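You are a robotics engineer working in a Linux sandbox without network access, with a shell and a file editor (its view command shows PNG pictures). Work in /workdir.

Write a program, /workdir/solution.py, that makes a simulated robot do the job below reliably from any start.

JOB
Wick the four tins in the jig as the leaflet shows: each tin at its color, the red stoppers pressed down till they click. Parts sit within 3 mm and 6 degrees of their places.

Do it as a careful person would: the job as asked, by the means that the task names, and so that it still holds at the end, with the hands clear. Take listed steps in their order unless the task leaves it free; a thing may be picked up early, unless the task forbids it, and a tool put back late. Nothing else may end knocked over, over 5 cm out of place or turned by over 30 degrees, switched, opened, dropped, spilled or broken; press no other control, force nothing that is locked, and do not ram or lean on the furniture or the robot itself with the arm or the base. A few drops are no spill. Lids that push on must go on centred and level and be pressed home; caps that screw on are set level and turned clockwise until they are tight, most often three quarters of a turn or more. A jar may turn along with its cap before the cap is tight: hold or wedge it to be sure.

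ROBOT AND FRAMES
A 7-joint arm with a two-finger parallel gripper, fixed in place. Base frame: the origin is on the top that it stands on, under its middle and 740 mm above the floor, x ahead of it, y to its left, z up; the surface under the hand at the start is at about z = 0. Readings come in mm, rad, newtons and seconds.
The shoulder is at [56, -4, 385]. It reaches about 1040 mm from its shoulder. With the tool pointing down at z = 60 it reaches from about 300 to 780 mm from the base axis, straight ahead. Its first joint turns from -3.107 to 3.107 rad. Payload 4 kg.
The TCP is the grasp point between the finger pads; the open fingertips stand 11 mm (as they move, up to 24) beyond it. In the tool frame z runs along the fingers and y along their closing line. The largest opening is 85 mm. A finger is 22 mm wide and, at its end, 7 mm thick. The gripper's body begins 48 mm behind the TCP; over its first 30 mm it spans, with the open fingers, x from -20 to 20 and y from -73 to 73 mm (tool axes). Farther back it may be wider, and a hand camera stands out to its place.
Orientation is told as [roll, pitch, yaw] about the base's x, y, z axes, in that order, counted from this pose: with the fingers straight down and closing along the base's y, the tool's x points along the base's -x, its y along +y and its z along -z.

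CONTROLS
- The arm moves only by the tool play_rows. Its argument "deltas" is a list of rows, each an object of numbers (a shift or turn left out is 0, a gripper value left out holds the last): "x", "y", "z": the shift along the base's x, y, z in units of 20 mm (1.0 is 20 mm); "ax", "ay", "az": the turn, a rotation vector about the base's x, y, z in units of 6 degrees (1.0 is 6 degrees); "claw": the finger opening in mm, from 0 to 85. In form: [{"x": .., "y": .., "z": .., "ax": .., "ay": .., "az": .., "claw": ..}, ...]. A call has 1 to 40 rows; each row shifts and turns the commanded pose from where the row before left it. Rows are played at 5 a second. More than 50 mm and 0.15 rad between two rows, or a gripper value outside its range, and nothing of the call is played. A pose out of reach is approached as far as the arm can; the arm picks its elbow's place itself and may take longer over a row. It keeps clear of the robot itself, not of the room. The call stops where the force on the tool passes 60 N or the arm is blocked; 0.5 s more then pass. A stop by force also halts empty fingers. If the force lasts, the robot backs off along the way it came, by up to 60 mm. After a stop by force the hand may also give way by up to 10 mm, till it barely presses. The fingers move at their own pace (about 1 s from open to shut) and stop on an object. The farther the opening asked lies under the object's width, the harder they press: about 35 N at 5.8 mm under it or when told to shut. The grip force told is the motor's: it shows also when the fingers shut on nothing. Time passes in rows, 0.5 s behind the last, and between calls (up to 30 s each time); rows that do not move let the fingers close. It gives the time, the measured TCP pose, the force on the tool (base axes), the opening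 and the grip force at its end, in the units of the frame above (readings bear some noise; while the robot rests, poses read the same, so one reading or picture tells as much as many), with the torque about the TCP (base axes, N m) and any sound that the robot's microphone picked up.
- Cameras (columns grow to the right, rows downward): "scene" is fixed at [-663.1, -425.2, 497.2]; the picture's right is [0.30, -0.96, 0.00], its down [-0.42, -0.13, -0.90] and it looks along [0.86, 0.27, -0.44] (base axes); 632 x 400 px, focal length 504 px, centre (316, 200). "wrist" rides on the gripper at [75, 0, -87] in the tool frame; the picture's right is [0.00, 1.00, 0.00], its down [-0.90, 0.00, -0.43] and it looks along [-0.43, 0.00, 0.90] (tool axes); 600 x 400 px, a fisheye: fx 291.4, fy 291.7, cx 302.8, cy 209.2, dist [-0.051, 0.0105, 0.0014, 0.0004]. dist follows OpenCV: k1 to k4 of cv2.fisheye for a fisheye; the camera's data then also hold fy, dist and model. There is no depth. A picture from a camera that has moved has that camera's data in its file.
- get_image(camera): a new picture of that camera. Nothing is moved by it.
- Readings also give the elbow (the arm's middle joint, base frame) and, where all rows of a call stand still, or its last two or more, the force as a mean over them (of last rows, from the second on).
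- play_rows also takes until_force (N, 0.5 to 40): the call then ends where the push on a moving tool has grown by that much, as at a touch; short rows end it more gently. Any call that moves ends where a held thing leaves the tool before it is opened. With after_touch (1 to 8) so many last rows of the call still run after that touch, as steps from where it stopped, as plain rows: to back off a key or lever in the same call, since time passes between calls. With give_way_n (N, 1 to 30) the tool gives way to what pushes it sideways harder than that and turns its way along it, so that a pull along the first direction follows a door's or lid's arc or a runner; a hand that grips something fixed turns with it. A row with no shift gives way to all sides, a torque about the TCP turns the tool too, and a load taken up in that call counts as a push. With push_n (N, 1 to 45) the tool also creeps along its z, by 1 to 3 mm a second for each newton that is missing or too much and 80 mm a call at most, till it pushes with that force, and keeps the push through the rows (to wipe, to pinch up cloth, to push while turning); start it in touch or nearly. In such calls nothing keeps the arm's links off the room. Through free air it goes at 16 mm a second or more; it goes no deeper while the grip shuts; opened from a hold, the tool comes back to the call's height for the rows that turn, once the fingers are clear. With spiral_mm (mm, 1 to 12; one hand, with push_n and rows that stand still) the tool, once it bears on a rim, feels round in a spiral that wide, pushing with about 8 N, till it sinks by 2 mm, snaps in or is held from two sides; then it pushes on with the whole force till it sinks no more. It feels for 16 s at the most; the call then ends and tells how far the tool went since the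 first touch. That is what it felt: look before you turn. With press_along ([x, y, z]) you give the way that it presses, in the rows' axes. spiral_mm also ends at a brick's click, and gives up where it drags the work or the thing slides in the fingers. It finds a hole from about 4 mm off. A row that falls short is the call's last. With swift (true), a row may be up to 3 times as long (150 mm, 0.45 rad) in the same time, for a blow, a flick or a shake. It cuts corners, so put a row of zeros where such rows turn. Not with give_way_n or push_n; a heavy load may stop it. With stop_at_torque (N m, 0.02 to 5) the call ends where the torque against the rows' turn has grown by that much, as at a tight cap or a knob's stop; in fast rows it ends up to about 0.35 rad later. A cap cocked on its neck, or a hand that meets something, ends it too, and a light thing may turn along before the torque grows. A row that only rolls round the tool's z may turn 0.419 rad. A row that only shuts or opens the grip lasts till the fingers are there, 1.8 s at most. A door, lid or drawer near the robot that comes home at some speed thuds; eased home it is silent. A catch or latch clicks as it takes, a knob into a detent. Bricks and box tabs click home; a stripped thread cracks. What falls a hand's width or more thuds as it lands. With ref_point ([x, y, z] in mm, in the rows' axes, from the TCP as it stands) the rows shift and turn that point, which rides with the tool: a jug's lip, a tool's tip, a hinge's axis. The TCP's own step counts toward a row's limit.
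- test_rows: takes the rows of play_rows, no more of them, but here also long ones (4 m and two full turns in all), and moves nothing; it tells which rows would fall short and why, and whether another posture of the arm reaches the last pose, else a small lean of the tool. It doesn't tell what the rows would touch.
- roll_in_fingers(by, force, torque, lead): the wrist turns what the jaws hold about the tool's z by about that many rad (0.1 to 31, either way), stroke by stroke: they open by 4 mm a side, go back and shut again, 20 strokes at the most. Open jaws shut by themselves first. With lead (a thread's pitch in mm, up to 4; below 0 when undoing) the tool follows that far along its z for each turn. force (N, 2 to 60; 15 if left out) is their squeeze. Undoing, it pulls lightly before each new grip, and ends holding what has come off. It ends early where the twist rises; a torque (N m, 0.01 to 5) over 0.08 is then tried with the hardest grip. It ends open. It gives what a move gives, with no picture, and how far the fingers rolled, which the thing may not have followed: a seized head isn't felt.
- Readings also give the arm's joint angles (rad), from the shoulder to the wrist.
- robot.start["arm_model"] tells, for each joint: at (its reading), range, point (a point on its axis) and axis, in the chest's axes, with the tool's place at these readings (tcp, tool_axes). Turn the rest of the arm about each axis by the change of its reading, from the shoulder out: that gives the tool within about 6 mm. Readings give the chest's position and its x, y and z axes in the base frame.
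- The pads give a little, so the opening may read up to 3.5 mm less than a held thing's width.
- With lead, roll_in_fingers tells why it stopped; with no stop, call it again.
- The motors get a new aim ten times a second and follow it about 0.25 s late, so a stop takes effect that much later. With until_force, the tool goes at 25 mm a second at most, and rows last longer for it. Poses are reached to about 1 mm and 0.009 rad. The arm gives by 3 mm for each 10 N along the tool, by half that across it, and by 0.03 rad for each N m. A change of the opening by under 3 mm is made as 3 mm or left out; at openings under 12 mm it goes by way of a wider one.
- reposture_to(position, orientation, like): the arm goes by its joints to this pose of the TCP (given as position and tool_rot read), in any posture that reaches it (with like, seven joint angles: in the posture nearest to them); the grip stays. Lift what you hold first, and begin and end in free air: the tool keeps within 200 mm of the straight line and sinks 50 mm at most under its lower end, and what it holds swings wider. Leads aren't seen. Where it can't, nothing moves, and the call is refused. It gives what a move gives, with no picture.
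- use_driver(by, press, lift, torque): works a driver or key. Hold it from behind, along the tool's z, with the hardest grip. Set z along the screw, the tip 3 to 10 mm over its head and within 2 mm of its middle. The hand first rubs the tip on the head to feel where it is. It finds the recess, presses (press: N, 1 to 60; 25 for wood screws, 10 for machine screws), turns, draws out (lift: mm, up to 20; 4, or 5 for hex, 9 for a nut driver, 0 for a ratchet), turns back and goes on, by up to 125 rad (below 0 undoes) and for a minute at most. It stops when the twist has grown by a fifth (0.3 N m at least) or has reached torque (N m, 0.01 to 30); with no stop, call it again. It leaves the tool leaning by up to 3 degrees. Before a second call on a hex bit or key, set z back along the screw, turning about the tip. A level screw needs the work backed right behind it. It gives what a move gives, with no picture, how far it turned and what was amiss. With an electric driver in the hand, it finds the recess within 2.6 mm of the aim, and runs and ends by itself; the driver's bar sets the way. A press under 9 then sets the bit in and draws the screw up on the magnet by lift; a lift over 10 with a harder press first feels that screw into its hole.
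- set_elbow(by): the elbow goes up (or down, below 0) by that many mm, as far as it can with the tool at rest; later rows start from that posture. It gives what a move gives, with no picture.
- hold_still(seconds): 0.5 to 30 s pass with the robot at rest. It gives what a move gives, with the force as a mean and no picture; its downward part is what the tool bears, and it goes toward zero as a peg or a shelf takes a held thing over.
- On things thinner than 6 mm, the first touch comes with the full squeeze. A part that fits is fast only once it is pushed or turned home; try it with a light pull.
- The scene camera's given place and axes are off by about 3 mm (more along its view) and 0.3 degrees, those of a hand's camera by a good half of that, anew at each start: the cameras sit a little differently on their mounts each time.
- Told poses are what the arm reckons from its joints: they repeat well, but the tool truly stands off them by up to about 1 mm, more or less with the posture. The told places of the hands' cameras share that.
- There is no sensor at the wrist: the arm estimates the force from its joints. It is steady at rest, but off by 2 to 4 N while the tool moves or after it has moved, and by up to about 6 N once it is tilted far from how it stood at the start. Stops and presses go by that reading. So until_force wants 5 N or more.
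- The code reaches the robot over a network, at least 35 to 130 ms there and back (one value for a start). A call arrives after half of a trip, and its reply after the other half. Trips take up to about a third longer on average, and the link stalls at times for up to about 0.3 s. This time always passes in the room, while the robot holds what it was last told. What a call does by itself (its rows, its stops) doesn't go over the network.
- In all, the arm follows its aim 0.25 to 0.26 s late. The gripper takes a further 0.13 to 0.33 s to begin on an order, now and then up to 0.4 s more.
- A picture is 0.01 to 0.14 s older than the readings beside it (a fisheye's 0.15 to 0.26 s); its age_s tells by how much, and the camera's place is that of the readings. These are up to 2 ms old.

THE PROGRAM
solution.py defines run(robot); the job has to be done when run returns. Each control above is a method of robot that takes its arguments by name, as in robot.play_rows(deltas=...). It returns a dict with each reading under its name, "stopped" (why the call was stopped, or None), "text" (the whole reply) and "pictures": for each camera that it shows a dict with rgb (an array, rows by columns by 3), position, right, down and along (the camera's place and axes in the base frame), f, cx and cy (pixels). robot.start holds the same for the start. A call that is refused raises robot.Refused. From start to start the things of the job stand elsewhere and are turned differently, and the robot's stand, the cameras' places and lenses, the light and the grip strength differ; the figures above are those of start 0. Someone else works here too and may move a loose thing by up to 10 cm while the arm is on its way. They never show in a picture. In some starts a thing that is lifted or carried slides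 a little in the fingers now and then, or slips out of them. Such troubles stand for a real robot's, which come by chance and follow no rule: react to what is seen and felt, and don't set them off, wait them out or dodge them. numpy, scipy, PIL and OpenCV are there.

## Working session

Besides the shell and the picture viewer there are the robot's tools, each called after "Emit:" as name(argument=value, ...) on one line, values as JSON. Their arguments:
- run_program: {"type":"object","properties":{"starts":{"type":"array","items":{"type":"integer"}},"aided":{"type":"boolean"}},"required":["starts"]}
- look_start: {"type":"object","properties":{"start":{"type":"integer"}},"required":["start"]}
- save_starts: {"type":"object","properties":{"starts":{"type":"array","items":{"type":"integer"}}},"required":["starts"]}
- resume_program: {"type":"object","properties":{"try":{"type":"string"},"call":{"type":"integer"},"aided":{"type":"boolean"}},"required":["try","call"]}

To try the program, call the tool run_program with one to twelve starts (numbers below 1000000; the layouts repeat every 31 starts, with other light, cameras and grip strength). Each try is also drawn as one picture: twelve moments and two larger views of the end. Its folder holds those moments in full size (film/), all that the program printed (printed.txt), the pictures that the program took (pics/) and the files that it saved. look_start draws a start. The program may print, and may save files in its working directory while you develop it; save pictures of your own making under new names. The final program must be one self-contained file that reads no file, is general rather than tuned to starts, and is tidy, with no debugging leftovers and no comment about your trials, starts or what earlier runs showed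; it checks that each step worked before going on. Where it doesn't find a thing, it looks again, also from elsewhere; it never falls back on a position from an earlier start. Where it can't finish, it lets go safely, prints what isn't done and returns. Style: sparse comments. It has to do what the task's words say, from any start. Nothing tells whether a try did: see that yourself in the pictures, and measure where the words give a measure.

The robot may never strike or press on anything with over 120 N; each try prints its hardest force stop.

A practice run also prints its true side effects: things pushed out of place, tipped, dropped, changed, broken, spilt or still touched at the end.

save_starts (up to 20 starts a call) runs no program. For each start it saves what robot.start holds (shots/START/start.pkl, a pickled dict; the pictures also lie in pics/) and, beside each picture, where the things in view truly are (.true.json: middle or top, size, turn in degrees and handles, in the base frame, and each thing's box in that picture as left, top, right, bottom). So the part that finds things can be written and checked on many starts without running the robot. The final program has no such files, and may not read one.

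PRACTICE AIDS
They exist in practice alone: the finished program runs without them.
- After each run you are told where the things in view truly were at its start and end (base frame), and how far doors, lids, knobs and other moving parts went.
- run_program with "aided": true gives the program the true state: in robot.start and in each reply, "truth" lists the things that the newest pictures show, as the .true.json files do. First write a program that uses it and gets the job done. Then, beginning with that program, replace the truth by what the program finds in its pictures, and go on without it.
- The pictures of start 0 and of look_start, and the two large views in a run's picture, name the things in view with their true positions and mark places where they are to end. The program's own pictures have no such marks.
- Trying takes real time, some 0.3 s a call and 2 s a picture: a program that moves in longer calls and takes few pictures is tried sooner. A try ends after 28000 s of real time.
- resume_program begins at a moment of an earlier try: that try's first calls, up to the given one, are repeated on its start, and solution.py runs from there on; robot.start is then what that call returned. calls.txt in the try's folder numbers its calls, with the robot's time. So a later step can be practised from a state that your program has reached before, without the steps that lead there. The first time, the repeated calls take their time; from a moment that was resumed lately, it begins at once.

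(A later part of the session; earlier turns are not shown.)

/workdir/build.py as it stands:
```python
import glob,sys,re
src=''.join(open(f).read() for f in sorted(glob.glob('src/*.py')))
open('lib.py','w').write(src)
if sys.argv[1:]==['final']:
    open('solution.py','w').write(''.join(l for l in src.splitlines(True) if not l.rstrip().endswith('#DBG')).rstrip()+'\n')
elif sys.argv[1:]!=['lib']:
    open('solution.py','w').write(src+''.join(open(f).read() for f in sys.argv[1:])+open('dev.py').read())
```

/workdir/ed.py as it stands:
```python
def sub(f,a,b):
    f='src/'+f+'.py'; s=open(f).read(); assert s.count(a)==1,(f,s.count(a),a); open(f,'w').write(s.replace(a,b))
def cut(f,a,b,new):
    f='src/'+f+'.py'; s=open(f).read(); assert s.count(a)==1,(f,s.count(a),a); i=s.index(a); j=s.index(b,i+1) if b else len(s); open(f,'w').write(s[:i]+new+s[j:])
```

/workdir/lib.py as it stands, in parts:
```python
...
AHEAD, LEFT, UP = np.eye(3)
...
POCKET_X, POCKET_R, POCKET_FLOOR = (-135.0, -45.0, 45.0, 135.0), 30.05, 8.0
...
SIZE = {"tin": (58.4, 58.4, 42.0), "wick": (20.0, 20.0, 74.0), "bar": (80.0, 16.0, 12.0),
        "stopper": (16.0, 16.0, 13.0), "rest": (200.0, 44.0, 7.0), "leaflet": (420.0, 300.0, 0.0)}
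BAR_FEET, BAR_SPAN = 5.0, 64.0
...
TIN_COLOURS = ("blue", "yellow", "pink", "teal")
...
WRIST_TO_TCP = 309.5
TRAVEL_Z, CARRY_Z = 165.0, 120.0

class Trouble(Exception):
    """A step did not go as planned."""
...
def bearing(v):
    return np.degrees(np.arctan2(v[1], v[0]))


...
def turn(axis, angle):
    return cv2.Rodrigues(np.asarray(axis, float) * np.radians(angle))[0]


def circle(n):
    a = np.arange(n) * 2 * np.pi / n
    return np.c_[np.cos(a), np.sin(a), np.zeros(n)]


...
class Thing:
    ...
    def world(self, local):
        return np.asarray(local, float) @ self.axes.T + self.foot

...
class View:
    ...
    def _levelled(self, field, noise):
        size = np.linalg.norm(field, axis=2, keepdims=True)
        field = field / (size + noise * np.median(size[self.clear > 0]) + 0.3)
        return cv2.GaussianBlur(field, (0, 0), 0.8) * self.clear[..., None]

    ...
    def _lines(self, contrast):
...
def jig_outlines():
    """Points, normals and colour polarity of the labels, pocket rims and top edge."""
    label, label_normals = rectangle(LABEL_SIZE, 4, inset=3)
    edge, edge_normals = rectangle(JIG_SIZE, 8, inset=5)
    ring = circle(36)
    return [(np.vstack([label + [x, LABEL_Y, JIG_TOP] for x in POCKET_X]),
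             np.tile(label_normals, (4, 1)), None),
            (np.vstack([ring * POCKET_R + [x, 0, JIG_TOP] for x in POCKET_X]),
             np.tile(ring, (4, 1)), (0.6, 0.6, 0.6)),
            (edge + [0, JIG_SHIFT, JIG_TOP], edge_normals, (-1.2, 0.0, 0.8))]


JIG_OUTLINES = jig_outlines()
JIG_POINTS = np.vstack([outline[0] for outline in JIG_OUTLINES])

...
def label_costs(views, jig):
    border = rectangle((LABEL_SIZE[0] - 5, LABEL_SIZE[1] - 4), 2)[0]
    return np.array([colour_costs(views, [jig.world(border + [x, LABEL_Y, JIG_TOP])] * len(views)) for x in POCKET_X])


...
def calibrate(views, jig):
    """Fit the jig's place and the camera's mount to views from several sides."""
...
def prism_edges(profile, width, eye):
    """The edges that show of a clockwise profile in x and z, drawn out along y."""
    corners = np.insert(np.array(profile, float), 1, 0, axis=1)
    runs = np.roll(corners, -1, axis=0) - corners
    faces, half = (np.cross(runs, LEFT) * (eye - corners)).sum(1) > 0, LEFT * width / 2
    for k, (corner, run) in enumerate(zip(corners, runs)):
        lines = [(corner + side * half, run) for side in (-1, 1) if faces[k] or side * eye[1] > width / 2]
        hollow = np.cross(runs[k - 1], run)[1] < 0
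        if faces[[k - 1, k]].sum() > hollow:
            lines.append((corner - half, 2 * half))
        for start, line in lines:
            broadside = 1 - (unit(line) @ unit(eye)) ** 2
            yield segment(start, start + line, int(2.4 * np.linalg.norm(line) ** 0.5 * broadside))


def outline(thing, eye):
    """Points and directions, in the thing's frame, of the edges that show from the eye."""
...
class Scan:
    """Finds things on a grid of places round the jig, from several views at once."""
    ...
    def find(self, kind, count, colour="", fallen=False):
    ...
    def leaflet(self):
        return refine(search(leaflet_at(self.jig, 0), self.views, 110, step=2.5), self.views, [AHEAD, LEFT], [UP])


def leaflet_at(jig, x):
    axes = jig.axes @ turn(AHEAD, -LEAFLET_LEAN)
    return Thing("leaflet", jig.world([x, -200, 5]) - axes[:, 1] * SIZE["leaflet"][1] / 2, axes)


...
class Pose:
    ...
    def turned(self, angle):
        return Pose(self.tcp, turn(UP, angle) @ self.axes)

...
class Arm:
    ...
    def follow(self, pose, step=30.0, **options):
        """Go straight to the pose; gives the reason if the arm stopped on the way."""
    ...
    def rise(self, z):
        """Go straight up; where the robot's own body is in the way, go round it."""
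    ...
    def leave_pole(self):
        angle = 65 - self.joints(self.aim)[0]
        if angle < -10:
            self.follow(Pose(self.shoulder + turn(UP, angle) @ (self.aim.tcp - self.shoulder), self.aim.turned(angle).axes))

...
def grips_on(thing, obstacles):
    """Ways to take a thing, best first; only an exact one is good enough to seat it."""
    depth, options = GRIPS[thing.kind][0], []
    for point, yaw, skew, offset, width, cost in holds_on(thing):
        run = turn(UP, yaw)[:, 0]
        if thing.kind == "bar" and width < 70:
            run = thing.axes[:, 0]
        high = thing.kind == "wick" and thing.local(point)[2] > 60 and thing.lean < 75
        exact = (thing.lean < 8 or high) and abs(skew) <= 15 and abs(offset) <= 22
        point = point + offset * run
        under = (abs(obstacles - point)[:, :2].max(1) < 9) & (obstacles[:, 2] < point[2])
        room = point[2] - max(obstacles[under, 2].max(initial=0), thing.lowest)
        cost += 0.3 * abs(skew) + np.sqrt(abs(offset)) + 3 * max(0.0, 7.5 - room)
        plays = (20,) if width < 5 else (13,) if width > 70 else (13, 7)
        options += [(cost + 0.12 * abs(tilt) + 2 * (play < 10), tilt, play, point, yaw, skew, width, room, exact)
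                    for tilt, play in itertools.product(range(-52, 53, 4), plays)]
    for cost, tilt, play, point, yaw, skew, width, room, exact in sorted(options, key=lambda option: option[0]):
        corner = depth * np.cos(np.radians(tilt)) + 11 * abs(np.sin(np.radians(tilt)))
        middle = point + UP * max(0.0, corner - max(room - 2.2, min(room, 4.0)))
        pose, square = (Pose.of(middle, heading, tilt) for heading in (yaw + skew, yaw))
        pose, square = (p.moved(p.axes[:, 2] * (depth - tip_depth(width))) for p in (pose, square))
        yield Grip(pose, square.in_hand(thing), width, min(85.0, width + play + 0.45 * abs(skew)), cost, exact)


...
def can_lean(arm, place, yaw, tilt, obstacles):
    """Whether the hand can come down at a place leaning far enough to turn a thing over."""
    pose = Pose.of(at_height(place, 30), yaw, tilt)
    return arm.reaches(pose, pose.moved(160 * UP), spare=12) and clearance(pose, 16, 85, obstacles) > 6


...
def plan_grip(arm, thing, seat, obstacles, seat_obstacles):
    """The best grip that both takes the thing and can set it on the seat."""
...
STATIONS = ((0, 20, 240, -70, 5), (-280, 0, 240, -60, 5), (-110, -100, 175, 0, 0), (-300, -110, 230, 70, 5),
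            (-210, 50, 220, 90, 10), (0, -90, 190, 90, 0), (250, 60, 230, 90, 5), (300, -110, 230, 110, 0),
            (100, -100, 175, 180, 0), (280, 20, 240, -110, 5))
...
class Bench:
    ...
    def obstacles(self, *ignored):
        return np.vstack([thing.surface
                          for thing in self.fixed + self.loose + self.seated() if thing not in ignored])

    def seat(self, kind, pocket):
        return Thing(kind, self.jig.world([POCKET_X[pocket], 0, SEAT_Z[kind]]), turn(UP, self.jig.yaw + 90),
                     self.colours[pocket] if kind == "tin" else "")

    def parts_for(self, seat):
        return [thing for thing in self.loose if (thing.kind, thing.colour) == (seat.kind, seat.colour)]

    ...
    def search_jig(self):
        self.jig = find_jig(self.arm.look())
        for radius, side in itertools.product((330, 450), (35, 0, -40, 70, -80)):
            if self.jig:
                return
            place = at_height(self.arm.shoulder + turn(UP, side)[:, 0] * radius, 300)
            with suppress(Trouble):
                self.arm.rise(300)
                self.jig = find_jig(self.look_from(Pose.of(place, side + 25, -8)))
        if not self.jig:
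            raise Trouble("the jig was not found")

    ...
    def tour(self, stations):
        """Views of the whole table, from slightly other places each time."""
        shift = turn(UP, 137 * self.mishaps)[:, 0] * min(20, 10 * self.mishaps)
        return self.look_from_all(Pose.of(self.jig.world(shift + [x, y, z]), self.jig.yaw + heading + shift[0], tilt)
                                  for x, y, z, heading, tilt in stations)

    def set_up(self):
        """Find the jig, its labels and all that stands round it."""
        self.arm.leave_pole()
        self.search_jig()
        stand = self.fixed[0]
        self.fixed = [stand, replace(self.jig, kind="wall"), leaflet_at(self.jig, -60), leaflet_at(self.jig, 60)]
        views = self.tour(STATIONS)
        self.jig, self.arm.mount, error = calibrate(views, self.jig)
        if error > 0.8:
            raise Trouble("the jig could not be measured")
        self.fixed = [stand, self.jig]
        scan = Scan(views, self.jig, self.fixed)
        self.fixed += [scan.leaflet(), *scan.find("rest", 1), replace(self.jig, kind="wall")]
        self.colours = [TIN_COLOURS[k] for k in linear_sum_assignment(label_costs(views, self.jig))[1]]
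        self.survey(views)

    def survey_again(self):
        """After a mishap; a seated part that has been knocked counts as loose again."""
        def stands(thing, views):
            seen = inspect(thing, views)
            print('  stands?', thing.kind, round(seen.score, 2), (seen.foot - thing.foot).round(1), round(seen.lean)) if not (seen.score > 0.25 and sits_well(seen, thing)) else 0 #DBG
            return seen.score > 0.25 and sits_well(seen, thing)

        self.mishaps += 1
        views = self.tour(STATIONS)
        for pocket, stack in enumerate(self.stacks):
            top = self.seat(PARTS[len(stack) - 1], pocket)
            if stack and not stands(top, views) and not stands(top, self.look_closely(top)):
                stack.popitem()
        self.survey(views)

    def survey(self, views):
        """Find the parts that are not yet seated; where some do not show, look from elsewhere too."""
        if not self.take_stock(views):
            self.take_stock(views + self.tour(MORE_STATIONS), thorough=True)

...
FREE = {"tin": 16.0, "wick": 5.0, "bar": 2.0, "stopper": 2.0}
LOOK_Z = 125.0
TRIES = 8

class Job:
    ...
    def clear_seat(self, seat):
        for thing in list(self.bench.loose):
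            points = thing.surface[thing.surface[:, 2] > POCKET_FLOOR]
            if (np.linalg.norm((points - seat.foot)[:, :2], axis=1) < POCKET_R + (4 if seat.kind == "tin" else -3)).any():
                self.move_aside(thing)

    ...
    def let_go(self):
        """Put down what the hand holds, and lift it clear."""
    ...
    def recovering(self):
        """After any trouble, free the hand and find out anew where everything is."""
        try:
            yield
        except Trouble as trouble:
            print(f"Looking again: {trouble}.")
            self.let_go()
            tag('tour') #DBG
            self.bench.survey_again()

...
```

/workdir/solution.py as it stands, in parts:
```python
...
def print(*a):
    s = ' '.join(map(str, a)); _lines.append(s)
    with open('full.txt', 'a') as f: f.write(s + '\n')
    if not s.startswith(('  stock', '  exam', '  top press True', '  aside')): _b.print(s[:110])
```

View /workdir/v/leaf.png

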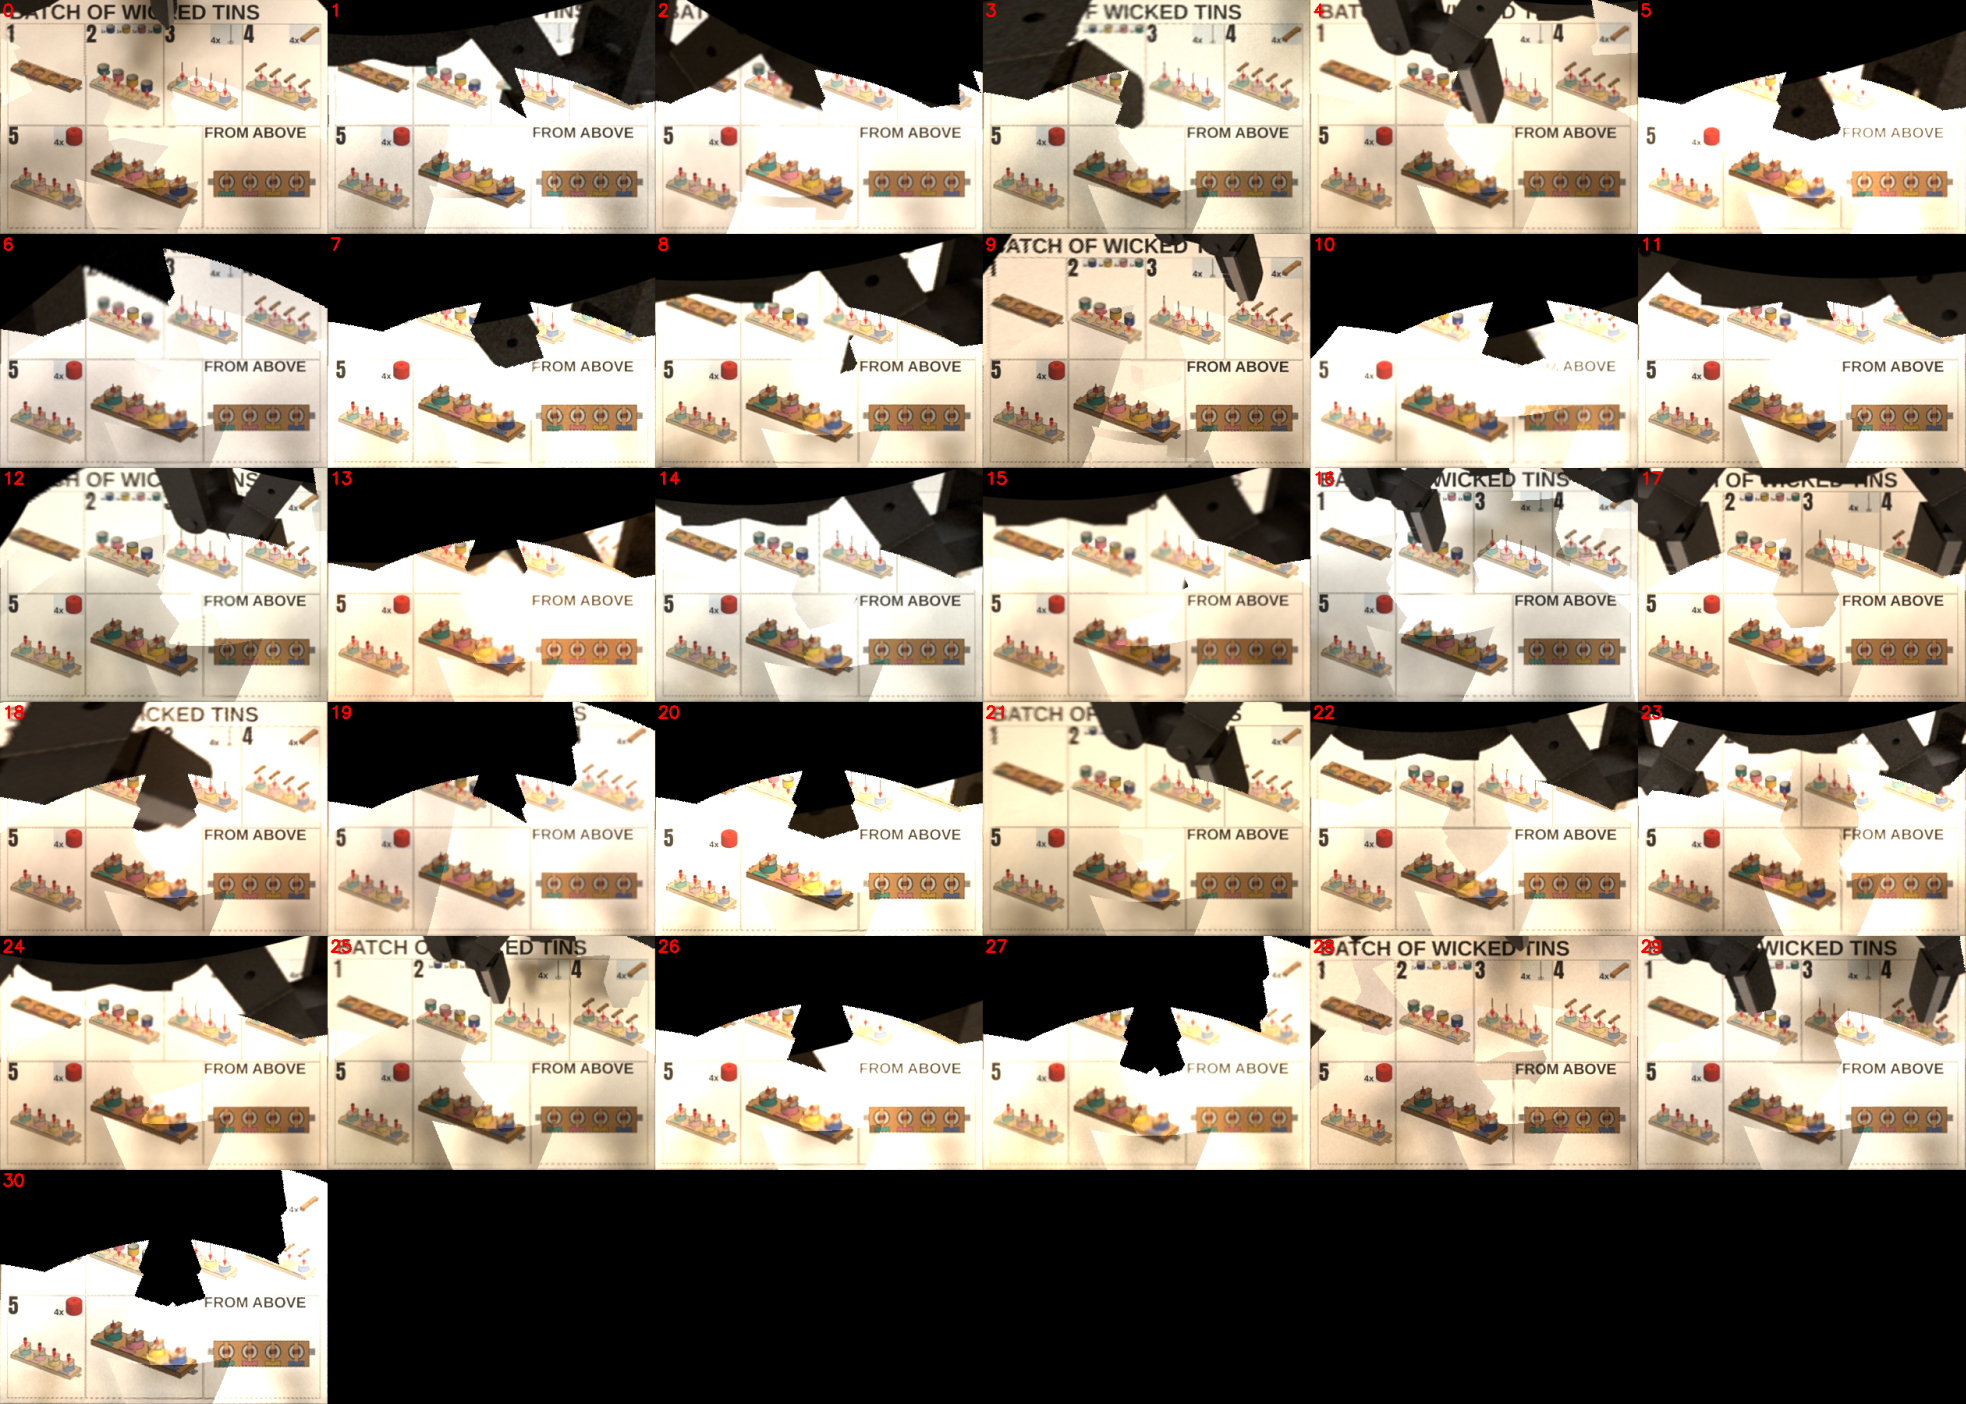

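```bash
cd /workdir; python3 build.py final && awk 'length>120{print NR": "$0}' solution.py; python3 -m pyflakes solution.py 2>&1 | head; python3 -m pycodestyle --version 2>&1 | head -1; cat > x_lint.py <<'E'
import ast,collections,re
s=open('solution.py').read(); t=ast.parse(s)
words=collections.Counter(re.findall(r'[A-Za-z_]\w*',s))
glob=set()
for n in t.body:
    if isinstance(n,(ast.FunctionDef,ast.ClassDef)): glob.add(n.name)
    elif isinstance(n,(ast.Import,ast.ImportFrom)): glob|={a.asname or a.name for a in n.names}
    elif isinstance(n,ast.Assign): glob|={x.id for g in n.targets for x in ast.walk(g) if isinstance(x,ast.Name)}
print('unused',[g for g in glob if words[g]<2],[n.name for n in ast.walk(t) if isinstance(n,ast.FunctionDef) and words[n.name]<2])
for f in ast.walk(t):
    if isinstance(f,ast.FunctionDef):
        st={x.id for x in ast.walk(f) if isinstance(x,ast.Name) and isinstance(x.ctx,ast.Store)}|{a.arg for a in f.args.args}
        ld={x.id for x in ast.walk(f) if isinstance(x,ast.Name) and isinstance(x.ctx,ast.Load)}
        if st-ld-{'_','self'}: print('unused local',f.name,st-ld)
        if st&glob: print('shadow',f.name,st&glob)
import builtins
allst={x.id for x in ast.walk(t) if isinstance(x,ast.Name) and isinstance(x.ctx,ast.Store)}|{x.arg for x in ast.walk(t) if isinstance(x,ast.arg)}|{x.name for x in ast.walk(t) if isinstance(x,(ast.FunctionDef,ast.ExceptHandler))}
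print('undefined',{x.id for x in ast.walk(t) if isinstance(x,ast.Name)}-allst-glob-set(dir(builtins)))
print('long',[k+1 for k,l in enumerate(s.splitlines()) if len(l)>120],'lines',s.count('\n'),'comments',len(re.findall(r'^\s*#',s,re.M)),'docstrings',s.count('"""')//2)
E
python3 x_lint.py; cat ed.py
```

```text
246:         return self._levelled(self._lines(lambda a, b: np.linalg.norm(a + b, axis=2) - np.linalg.norm(a - b, axis=2)), 6)
430:         end = [(length / 2, height), (length / 2, 0)] + [(BAR_SPAN / 2, 0), (BAR_SPAN / 2, BAR_FEET)] * (thing.kind == "bar")
967:             self.follow(Pose(self.shoulder + turn(UP, angle) @ (self.aim.tcp - self.shoulder), self.aim.turned(angle).axes))
1099:         point, across = (thing.world(UP) + 12 * UP, 2.0) if thing.kind == "wick" else (thing.middle, SIZE[thing.kind][2])
1192:                 cost += 20 * (not can_lean(arm, thing.world(UP * SIZE[held.kind][2]), bearing(thing.axes[:, 2]), -50, obstacles))
1258:         near = (thing for thing in self.parts_for(seat) if np.linalg.norm(thing.foot - seat.foot) < 9 and thing.lean < 15)
1293:         for extra, detour in sorted(itertools.product(range(0, 241, 30), (0, -10, -100, 100, -200)), key=np.linalg.norm):
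1419:             new = [thing for (kind, colour), count in missing.items() for thing in scan.find(kind, count, colour, fallen)]
1563:             later = plan_grip(self.arm, thing, spot, np.vstack([bench.obstacles(thing, *tall), *filled]), bench.obstacles(thing))
1600:             if (np.linalg.norm((points - seat.foot)[:, :2], axis=1) < POCKET_R + (4 if seat.kind == "tin" else -3)).any():
python3.13: No module named pyflakes
python3.13: No module named pycodestyle
unused [] ['__call__']
shadow jig_outlines {'ring'}
shadow prism_edges {'run'}
shadow evidence {'field'}
shadow grips_on {'run'}
shadow _levelled {'field'}
shadow _steps {'field'}
shadow crisp_borders {'field'}
shadow _lines {'field'}
shadow __call__ {'field'}
shadow summed {'field'}
undefined set()
long [246, 430, 967, 1099, 1192, 1258, 1293, 1419, 1563, 1600] lines 1683 comments 12 docstrings 82
def sub(f,a,b):
    f='src/'+f+'.py'; s=open(f).read(); assert s.count(a)==1,(f,s.count(a),a); open(f,'w').write(s.replace(a,b))
def cut(f,a,b,new):
    f='src/'+f+'.py'; s=open(f).read(); assert s.count(a)==1,(f,s.count(a),a); i=s.index(a); j=s.index(b,i+1) if b else len(s); open(f,'w').write(s[:i]+new+s[j:])
```

```bash
cd /workdir && ls p14.py 2>/dev/null; diff -rq src src_023; cat > p14.py <<'E'
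from ed import *
import re
for f in ('b_view','d_match'):
    p='src/%s.py'%f; s=open(p).read(); open(p,'w').write(re.sub(r'\bfield\b','vectors',s))
sub('b_view','''        return self._levelled(self._lines(lambda a, b: np.linalg.norm(a + b, axis=2) - np.linalg.norm(a - b, axis=2)), 6)
''','''        lines = self._lines(lambda a, b: np.linalg.norm(a + b, axis=2) - np.linalg.norm(a - b, axis=2))
        return self._levelled(lines, 6)
''')
sub('c_jig','    ring = circle(36)','    rim = circle(36)')
sub('c_jig','[ring * POCKET_R','[rim * POCKET_R')
sub('c_jig','np.tile(ring,','np.tile(rim,')
sub('c_jig','[outline[0] for outline in JIG_OUTLINES]','[points for points, _, _ in JIG_OUTLINES]')
sub('d_match','runs = np.roll','sides = np.roll')
sub('d_match','np.cross(runs, LEFT)','np.cross(sides, LEFT)')
sub('d_match','''(corner, run) in enumerate(zip(corners, runs)):
        lines = [(corner + side * half, run) for side in (-1, 1) if faces[k] or side * eye[1] > width / 2]
        hollow = np.cross(runs[k - 1], run)''','''(corner, side) in enumerate(zip(corners, sides)):
        lines = [(corner + sign * half, side) for sign in (-1, 1) if faces[k] or sign * eye[1] > width / 2]
        hollow = np.cross(sides[k - 1], side)''')
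sub('d_match','''        end = [(length / 2, height), (length / 2, 0)] + [(BAR_SPAN / 2, 0), (BAR_SPAN / 2, BAR_FEET)] * (thing.kind == "bar")
''','''        end = [(length / 2, height), (length / 2, 0)]
        if thing.kind == "bar":
            end += [(BAR_SPAN / 2, 0), (BAR_SPAN / 2, BAR_FEET)]
''')
sub('f_hand','','') if 0 else 0
sub('g_arm','''            self.follow(Pose(self.shoulder + turn(UP, angle) @ (self.aim.tcp - self.shoulder), self.aim.turned(angle).axes))
''','''            spin = turn(UP, angle)
            self.follow(Pose(self.shoulder + spin @ (self.aim.tcp - self.shoulder), spin @ self.aim.axes))
''')
sub('h_plan','''        point, across = (thing.world(UP) + 12 * UP, 2.0) if thing.kind == "wick" else (thing.middle, SIZE[thing.kind][2])
''','''        point, across = thing.middle, SIZE[thing.kind][2]
        if thing.kind == "wick":
            point, across = thing.world(UP) + 12 * UP, 2.0
''')
sub('h_plan','''        run = turn(UP, yaw)[:, 0]
        if thing.kind == "bar" and width < 70:
            run = thing.axes[:, 0]
''','''        along = (thing.axes if thing.kind == "bar" and width < 70 else turn(UP, yaw))[:, 0]
''')
sub('h_plan','offset * run','offset * along')
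sub('h_plan','''                cost += 20 * (not can_lean(arm, thing.world(UP * SIZE[held.kind][2]), bearing(thing.axes[:, 2]), -50, obstacles))
''','''                top = thing.world(UP * SIZE[held.kind][2])
                cost += 20 * (not can_lean(arm, top, bearing(thing.axes[:, 2]), -50, obstacles))
''')
sub('i_bench','''        near = (thing for thing in self.parts_for(seat) if np.linalg.norm(thing.foot - seat.foot) < 9 and thing.lean < 15)
        return next(near, None)
''','''        return next((thing for thing in self.parts_for(seat)
                     if np.linalg.norm(thing.foot - seat.foot) < 9 and thing.lean < 15), None)
''')
sub('i_bench','''        for extra, detour in sorted(itertools.product(range(0, 241, 30), (0, -10, -100, 100, -200)), key=np.linalg.norm):
''','''        choices = itertools.product(range(0, 241, 30), (0, -10, -100, 100, -200))
        for extra, detour in sorted(choices, key=np.linalg.norm):
''')
sub('i_bench','''            new = [thing for (kind, colour), count in missing.items() for thing in scan.find(kind, count, colour, fallen)]
''','''            new = [thing for (kind, colour), count in missing.items()
                   for thing in scan.find(kind, count, colour, fallen)]
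''')
sub('i_bench','''        return np.vstack([thing.surface
                          for thing in self.fixed''','''        return np.vstack([thing.surface for thing in self.fixed''')
cut('i_bench','    def set_up(self):','    def survey_again','''    def measure_jig(self):
        """Find the jig and look at it from all sides; gives the views."""
        stand = self.fixed[0]
        for _ in range(3):
            with suppress(Trouble):
                self.search_jig()
                self.fixed = [stand, replace(self.jig, kind="wall"), *(leaflet_at(self.jig, x) for x in (-60, 60))]
                views = self.tour(STATIONS)
                jig, mount, error = calibrate(views, self.jig)
                if error < 0.8:
                    self.jig, self.arm.mount, self.fixed = jig, mount, [stand, jig]
                    return views
            self.mishaps += 1
        raise Trouble("the jig was not found")

    def set_up(self):
        self.arm.leave_pole()
        views = self.measure_jig()
        scan = Scan(views, self.jig, self.fixed)
        self.fixed += [scan.leaflet(), *scan.find("rest", 1), replace(self.jig, kind="wall")]
        self.colours = [TIN_COLOURS[k] for k in linear_sum_assignment(label_costs(views, self.jig))[1]]
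        self.survey(views)

''')
sub('i_bench','''(330, 450), (35, 0, -40, 70, -80)):
''','''(330, 450), np.subtract((35, 0, -40, 70, -80), 12 * self.mishaps)):
''')
sub('j_job','''            later = plan_grip(self.arm, thing, spot, np.vstack([bench.obstacles(thing, *tall), *filled]), bench.obstacles(thing))
''','''            crowd = np.vstack([bench.obstacles(thing, *tall), *filled])
            later = plan_grip(self.arm, thing, spot, crowd, bench.obstacles(thing))
''')
sub('j_job','''        for thing in list(self.bench.loose):
''','''        radius = POCKET_R + (4 if seat.kind == "tin" else -3)
        for thing in list(self.bench.loose):
''')
sub('j_job','''< POCKET_R + (4 if seat.kind == "tin" else -3)).any()''','''< radius).any()''')
sub('j_job','LOOK_Z = 125.0\n','')
sub('a_head','TRAVEL_Z, CARRY_Z = 165.0, 120.0','CARRY_Z, LOOK_Z, TRAVEL_Z, REST_Z = 120.0, 125.0, 165.0, 230.0')
sub('j_job','''    except Trouble as trouble:
        print(f"Stopped: {trouble}")
    with suppress(Trouble):
        job.let_go()
''','''    except Exception as error:
        print(f"Stopped: {error}.")
        if not isinstance(error, Trouble): raise #DBG
    with suppress(Trouble, robot.Refused):
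        job.let_go()
        job.arm.rise(REST_Z)
''')
E
python3 p14.py && python3 build.py final && python3 x_lint.py
```

```text
unused ['run'] ['run', '__call__']
undefined set()
long [] lines 1698 comments 12 docstrings 82
```

```bash
cd /workdir; grep -n -B1 '"""' solution.py | grep -v '^--' | sed 's/^[0-9]*[-:] *//' | paste -sd' ' | sed 's/""" \(def\|class\)/"""\n\1/g' | cut -c1-190
```

```text
"""Wick four candle tins: tins into the jig, then wicks, bars and stoppers."""
class Trouble(Exception): """A step did not go as planned."""
def rectangle(size, step, inset=0.0): """Points along a level rectangle's sides, and their outward normals."""
class Thing: """A rigid thing; its origin is the middle of its underside."""
def posed(self, axes): """The same thing turned about its middle."""
class View: """A picture of the wrist camera, with the mount's error taken out."""
def point(self, pixels, z): """Where the rays through these pixels come down to height z."""
def balanced(self): """The colours, balanced so that the table is grey."""
def _tones(self): """Brightness, yellowness and redness on a scale that shade hardly changes."""
def borders(self): """The direction of colour steps, as vectors at twice their angle."""
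def streaks(self): """The direction of thin lines, as vectors at twice their angle."""
def edges(self, points, normals, along, reach, polarity=None): """The strongest colour step near each point of an outline.  Gives the pixels, the outline's normals in the picture, and which 
def blobs(mask, least_area): """The pixels (column, row) of each connected patch."""
def bounding_box(points): """Middle, length, width and bearing of the least rectangle round level points."""
def jig_outlines(): """Points, normals and colour polarity of the labels, pocket rims and top edge."""
def colour_costs(views, patches): """How far the hue at these points (one set for each view) is from each tin colour."""
def find_jig(view): """Try each label-shaped patch as each of the labels; all four pockets have to show."""
def calibrate(views, jig): """Fit the jig's place and the camera's mount to views from several sides."""
def ring(radius, z, count, eye=None): """A level circle; given an eye, only the part that faces it."""
def prism_edges(profile, width, eye): """The edges that show of a clockwise profile in x and z, drawn out along y."""
def outline(thing, eye): """Points and directions, in the thing's frame, of the edges that show from the eye."""
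def evidence(view, vectors, points, along): """How well the picture's lines follow these lines, and how much of them is in sight."""
class Match: """Scores poses near a thing's own by its edges in some views, from 0 (none) to about 0.7."""
def search(thing, views, reach, yaws=(0,), step=1.25): """The best match among level shifts and turns."""
def refine(thing, views, shifts, spins=(), **options): """Climb to the best match, by shifts along and turns about the given directions."""
def fit_fallen_wick(guess, views): """Refine the whole pose; something round with no rod on it does not count."""
def locate(guess, views, reach): """The best match near a guess, for a thing that rests as the guess does."""
def postures(thing): """Families of ways in which a thing may have come to rest."""
def tint_lead(tin, views): """How much more of a tin's colour shows at its bottom than at its mouth."""
def fit_freely(thing, views): """Refine the whole pose; a thing is likelier to lie flat than to lean."""
def settle(guess, views, reach): """The best match near a guess, however the thing rests."""
def inspect(seat, views): """The part at a seat; it counts as level and fully down unless it plainly is not."""
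def clash(thing, other): """Whether the thing would take up room that the other one fills."""
class Scan: """Finds things on a grid of places round the jig, from several views at once."""
def share(self, images, z): """The mean of one image for each view, at each place of the grid lifted to height z."""
def aligned(self, z, yaw): """How well the colour steps at height z follow a heading in the jig's frame."""
def fallen_wicks(self, pale): """Follow thin lines through space, and try the disc all along the best of them.  A wick that lies low catches the light; a steep one may be paler or darker tha
def tip_depth(gap): """How far the fingertips stand beyond the TCP at this opening."""
def finger_boxes(gap): """Middles and half sizes, in the tool frame, of the fingers and their links."""
def of(cls, tcp, yaw, tilt): """With a positive tilt the wrist leans to the camera's side."""
def joints(self, pose): """The joint angles that keep the elbow over the line from shoulder to wrist."""
def between(self, start, end, share): """A pose on the even way round the shoulder, with the hand turning as the joints allow."""
def swept(self, start, end): """Poses that a swing may pass through, whichever way the arm takes."""
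def reaches(self, *poses, spare=0.0): """Whether the arm can go through these poses without unwinding its wrist."""
def follow(self, pose, step=30.0, **options): """Go straight to the pose; gives the reason if the arm stopped on the way."""
def rise(self, z): """Go straight up; where the robot's own body is in the way, go round it."""
def swing(self, pose, splits=2): """Go to the pose by the joints, in stages if the whole swing is too wide."""
def press(self, most_force): """Push down harder and harder till a click is heard, then ease off."""
def skin(kind): """Points over the parts of a thing that the hand could meet."""
def clearance(pose, width, opening, obstacles, held=None, enough=ROOMY): """The least room round the hand while its fingers go between two openings."""
def holds_on(thing): """Where level jaws can close on a thing: point, heading, skew, offset, width there, and cost."""
def grips_on(thing, obstacles): """Ways to take a thing, best first; only an exact one is good enough to seat it."""
def tilt_to_raise(way): """The tool's tilt at which this direction of the tool frame points up."""
def resting_tilts(held): """Tilts at which the held thing can be left on the table, and their costs: best upright, else on its side."""
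def pose_to_set(held, seat, yaw, tilt=None): """The tool pose that rests the held thing on a seat, upright unless a tilt is given."""
def carry_height(pose, held): """The TCP height at which the held thing passes over everything on the table."""
def can_lean(arm, place, yaw, tilt, obstacles): """Whether the hand can come down at a place leaning far enough to turn a thing over."""
def plan_setting(arm, held, width, seat, obstacles, spare=0.0): """The best pose to set a held thing down, and its cost."""
def plan_grip(arm, thing, seat, obstacles, seat_obstacles): """The best grip that both takes the thing and can set it on the seat."""
class Bench: """What stands where on the table, and how the hand gets round it."""
def free_spot(self, thing): """A clear place on the table, in easy reach; for a fallen thing, one with room to turn it over."""
def draw_out(self, held): """Draw a held thing out from under the stand's edge, so that it can be lifted."""
def route(self, goal, held): """The poses of the lowest and straightest swing that clears everything."""
def travel(self, goal, held=None): """Go up, swing across, and come down at the goal."""
def look_round(self): """Two views from beside where the hand is, as far as there is room."""
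def look_closely(self, thing): """Views of a thing from all round it."""
def tour(self, stations): """Views of the whole table, from slightly other places each time."""
def measure_jig(self): """Find the jig and look at it from all sides; gives the views."""
def survey_again(self): """After a mishap; a seated part that has been knocked counts as loose again."""
def survey(self, views): """Find the parts that are not yet seated; where some do not show, look from elsewhere too."""
def measure_held(self): """Look at the held thing, and allow for how it has slid or turned in the fingers."""
def feel_down(self, pose, below=7.0): """Go down till the held thing rests; gives how far over the pose that is."""
def insert(self, pose): """Feel the held thing into its seat; where it catches, try a little to each side."""
def put_aside(self): """Leave the held thing on a clear part of the table, as near to upright as the hand can turn it."""
def examine(self, thing): """Find out how a thing rests that has fallen or been moved."""
def make_room(self): """Move aside the parts that the filled jig would hem in."""
def click_home(self, seat): """Press the stopper down, first in the grip and then with the fingertips, till it clicks."""
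def choose(self, seat): """The part that is easiest to bring to the seat; if need be, one is first stood up within easy reach."""
def fit(self, seat, wick): """Bring a part to its seat, or right the one that is there, and see how it sits."""
def let_go(self): """Put down what the hand holds, and lift it clear."""
def recovering(self): """After any trouble, free the hand and find out anew where everything is."""
def accept(self, seat, stack): """Count the part at the seat as done if it sits well."""
```

```bash
cd /workdir && cat > p15.py <<'E'
import re,glob
drop='balanced blobs jig_outlines search postures clash aligned tip_depth carry_height plan_setting look_closely look_round tour travel let_go accept examine measure_jig swept tilt_to_raise posed fit_fallen_wick free_spot colour_costs point rectangle press rise route put_aside survey measure_held can_lean streaks'.split()
for p in glob.glob('src/*.py'):
    s=open(p).read()
    for n in drop: s=re.sub(r'(def %s\([^\n]*\):\n) *"""[^\n]*"""\n'%n,r'\1',s)
    open(p,'w').write(s)
E
python3 p15.py && python3 build.py final && python3 x_lint.py && tail -75 solution.py && python3 build.py
```

```text
unused ['run'] ['run', '__call__']
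undefined set()
long [] lines 1664 comments 12 docstrings 48
            self.arm.move(self.arm.aim.moved(FREE[seat.kind] * UP))
        else:
            self.clear_seat(seat)
            self.take(self.choose(seat), aim)
            self.carry(aim)
        self.measure_held()
        self.insert(pose_to_set(self.grip.held, aim, self.arm.aim.yaw))
        if seat.kind == "stopper":
            self.click_home(aim)
        self.release()
        seen = inspect(seat, self.bench.look_round())
        if seen.score < LIKELY:
            raise Trouble(f"the {seat.kind} is not at its seat")
        self.bench.loose.append(seen)

    def let_go(self):
        arm = self.arm
        if self.grip:
            with suppress(Trouble):
                self.check_grip()
                self.put_aside()
        if self.grip:
            with suppress(Trouble):
                self.check_grip()
                self.feel_down(arm.aim.at_height(20))
            self.release()
        arm.rise(TRAVEL_Z)

    @contextmanager
    def recovering(self):
        """After any trouble, free the hand and find out anew where everything is."""
        try:
            yield
        except Trouble as trouble:
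            print(f"Looking again: {trouble}.")
            self.let_go()
            self.bench.survey_again()

    def accept(self, seat, stack):
        thing = self.bench.part_at(seat)
        if thing and sits_well(thing, seat) and (seat.kind != "stopper" or self.arm.clicked_at(seat.foot)):
            self.bench.loose.remove(thing)
            stack[seat.kind] = thing
        return seat.kind in stack

    def work(self):
        self.bench.set_up()
        for _ in range(TRIES):
            with self.recovering():
                self.make_room()
                break
        tries = Counter()
        while steps := [(len(stack), pocket) for pocket, stack in enumerate(self.bench.stacks)
                        if len(stack) < len(PARTS) and tries[len(stack), pocket] < TRIES]:
            step, pocket = min(steps)
            tries[step, pocket] += 1
            seat, stack = self.bench.seat(PARTS[step], pocket), self.bench.stacks[pocket]
            if not self.accept(seat, stack):
                with self.recovering():
                    self.fit(seat, stack.get("wick"))
                self.accept(seat, stack)


def run(robot):
    job = Job(robot)
    try:
        job.work()
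    except Exception as error:
        print(f"Stopped: {error}.")
    with suppress(Trouble, robot.Refused):
        job.let_go()
        job.arm.rise(REST_Z)
    missing = [f"{kind} at pocket {pocket + 1}" for kind in PARTS
               for pocket, stack in enumerate(job.bench.stacks) if kind not in stack]
    print("Not done: " + ", ".join(missing) if missing else "All four tins are wicked.")
```

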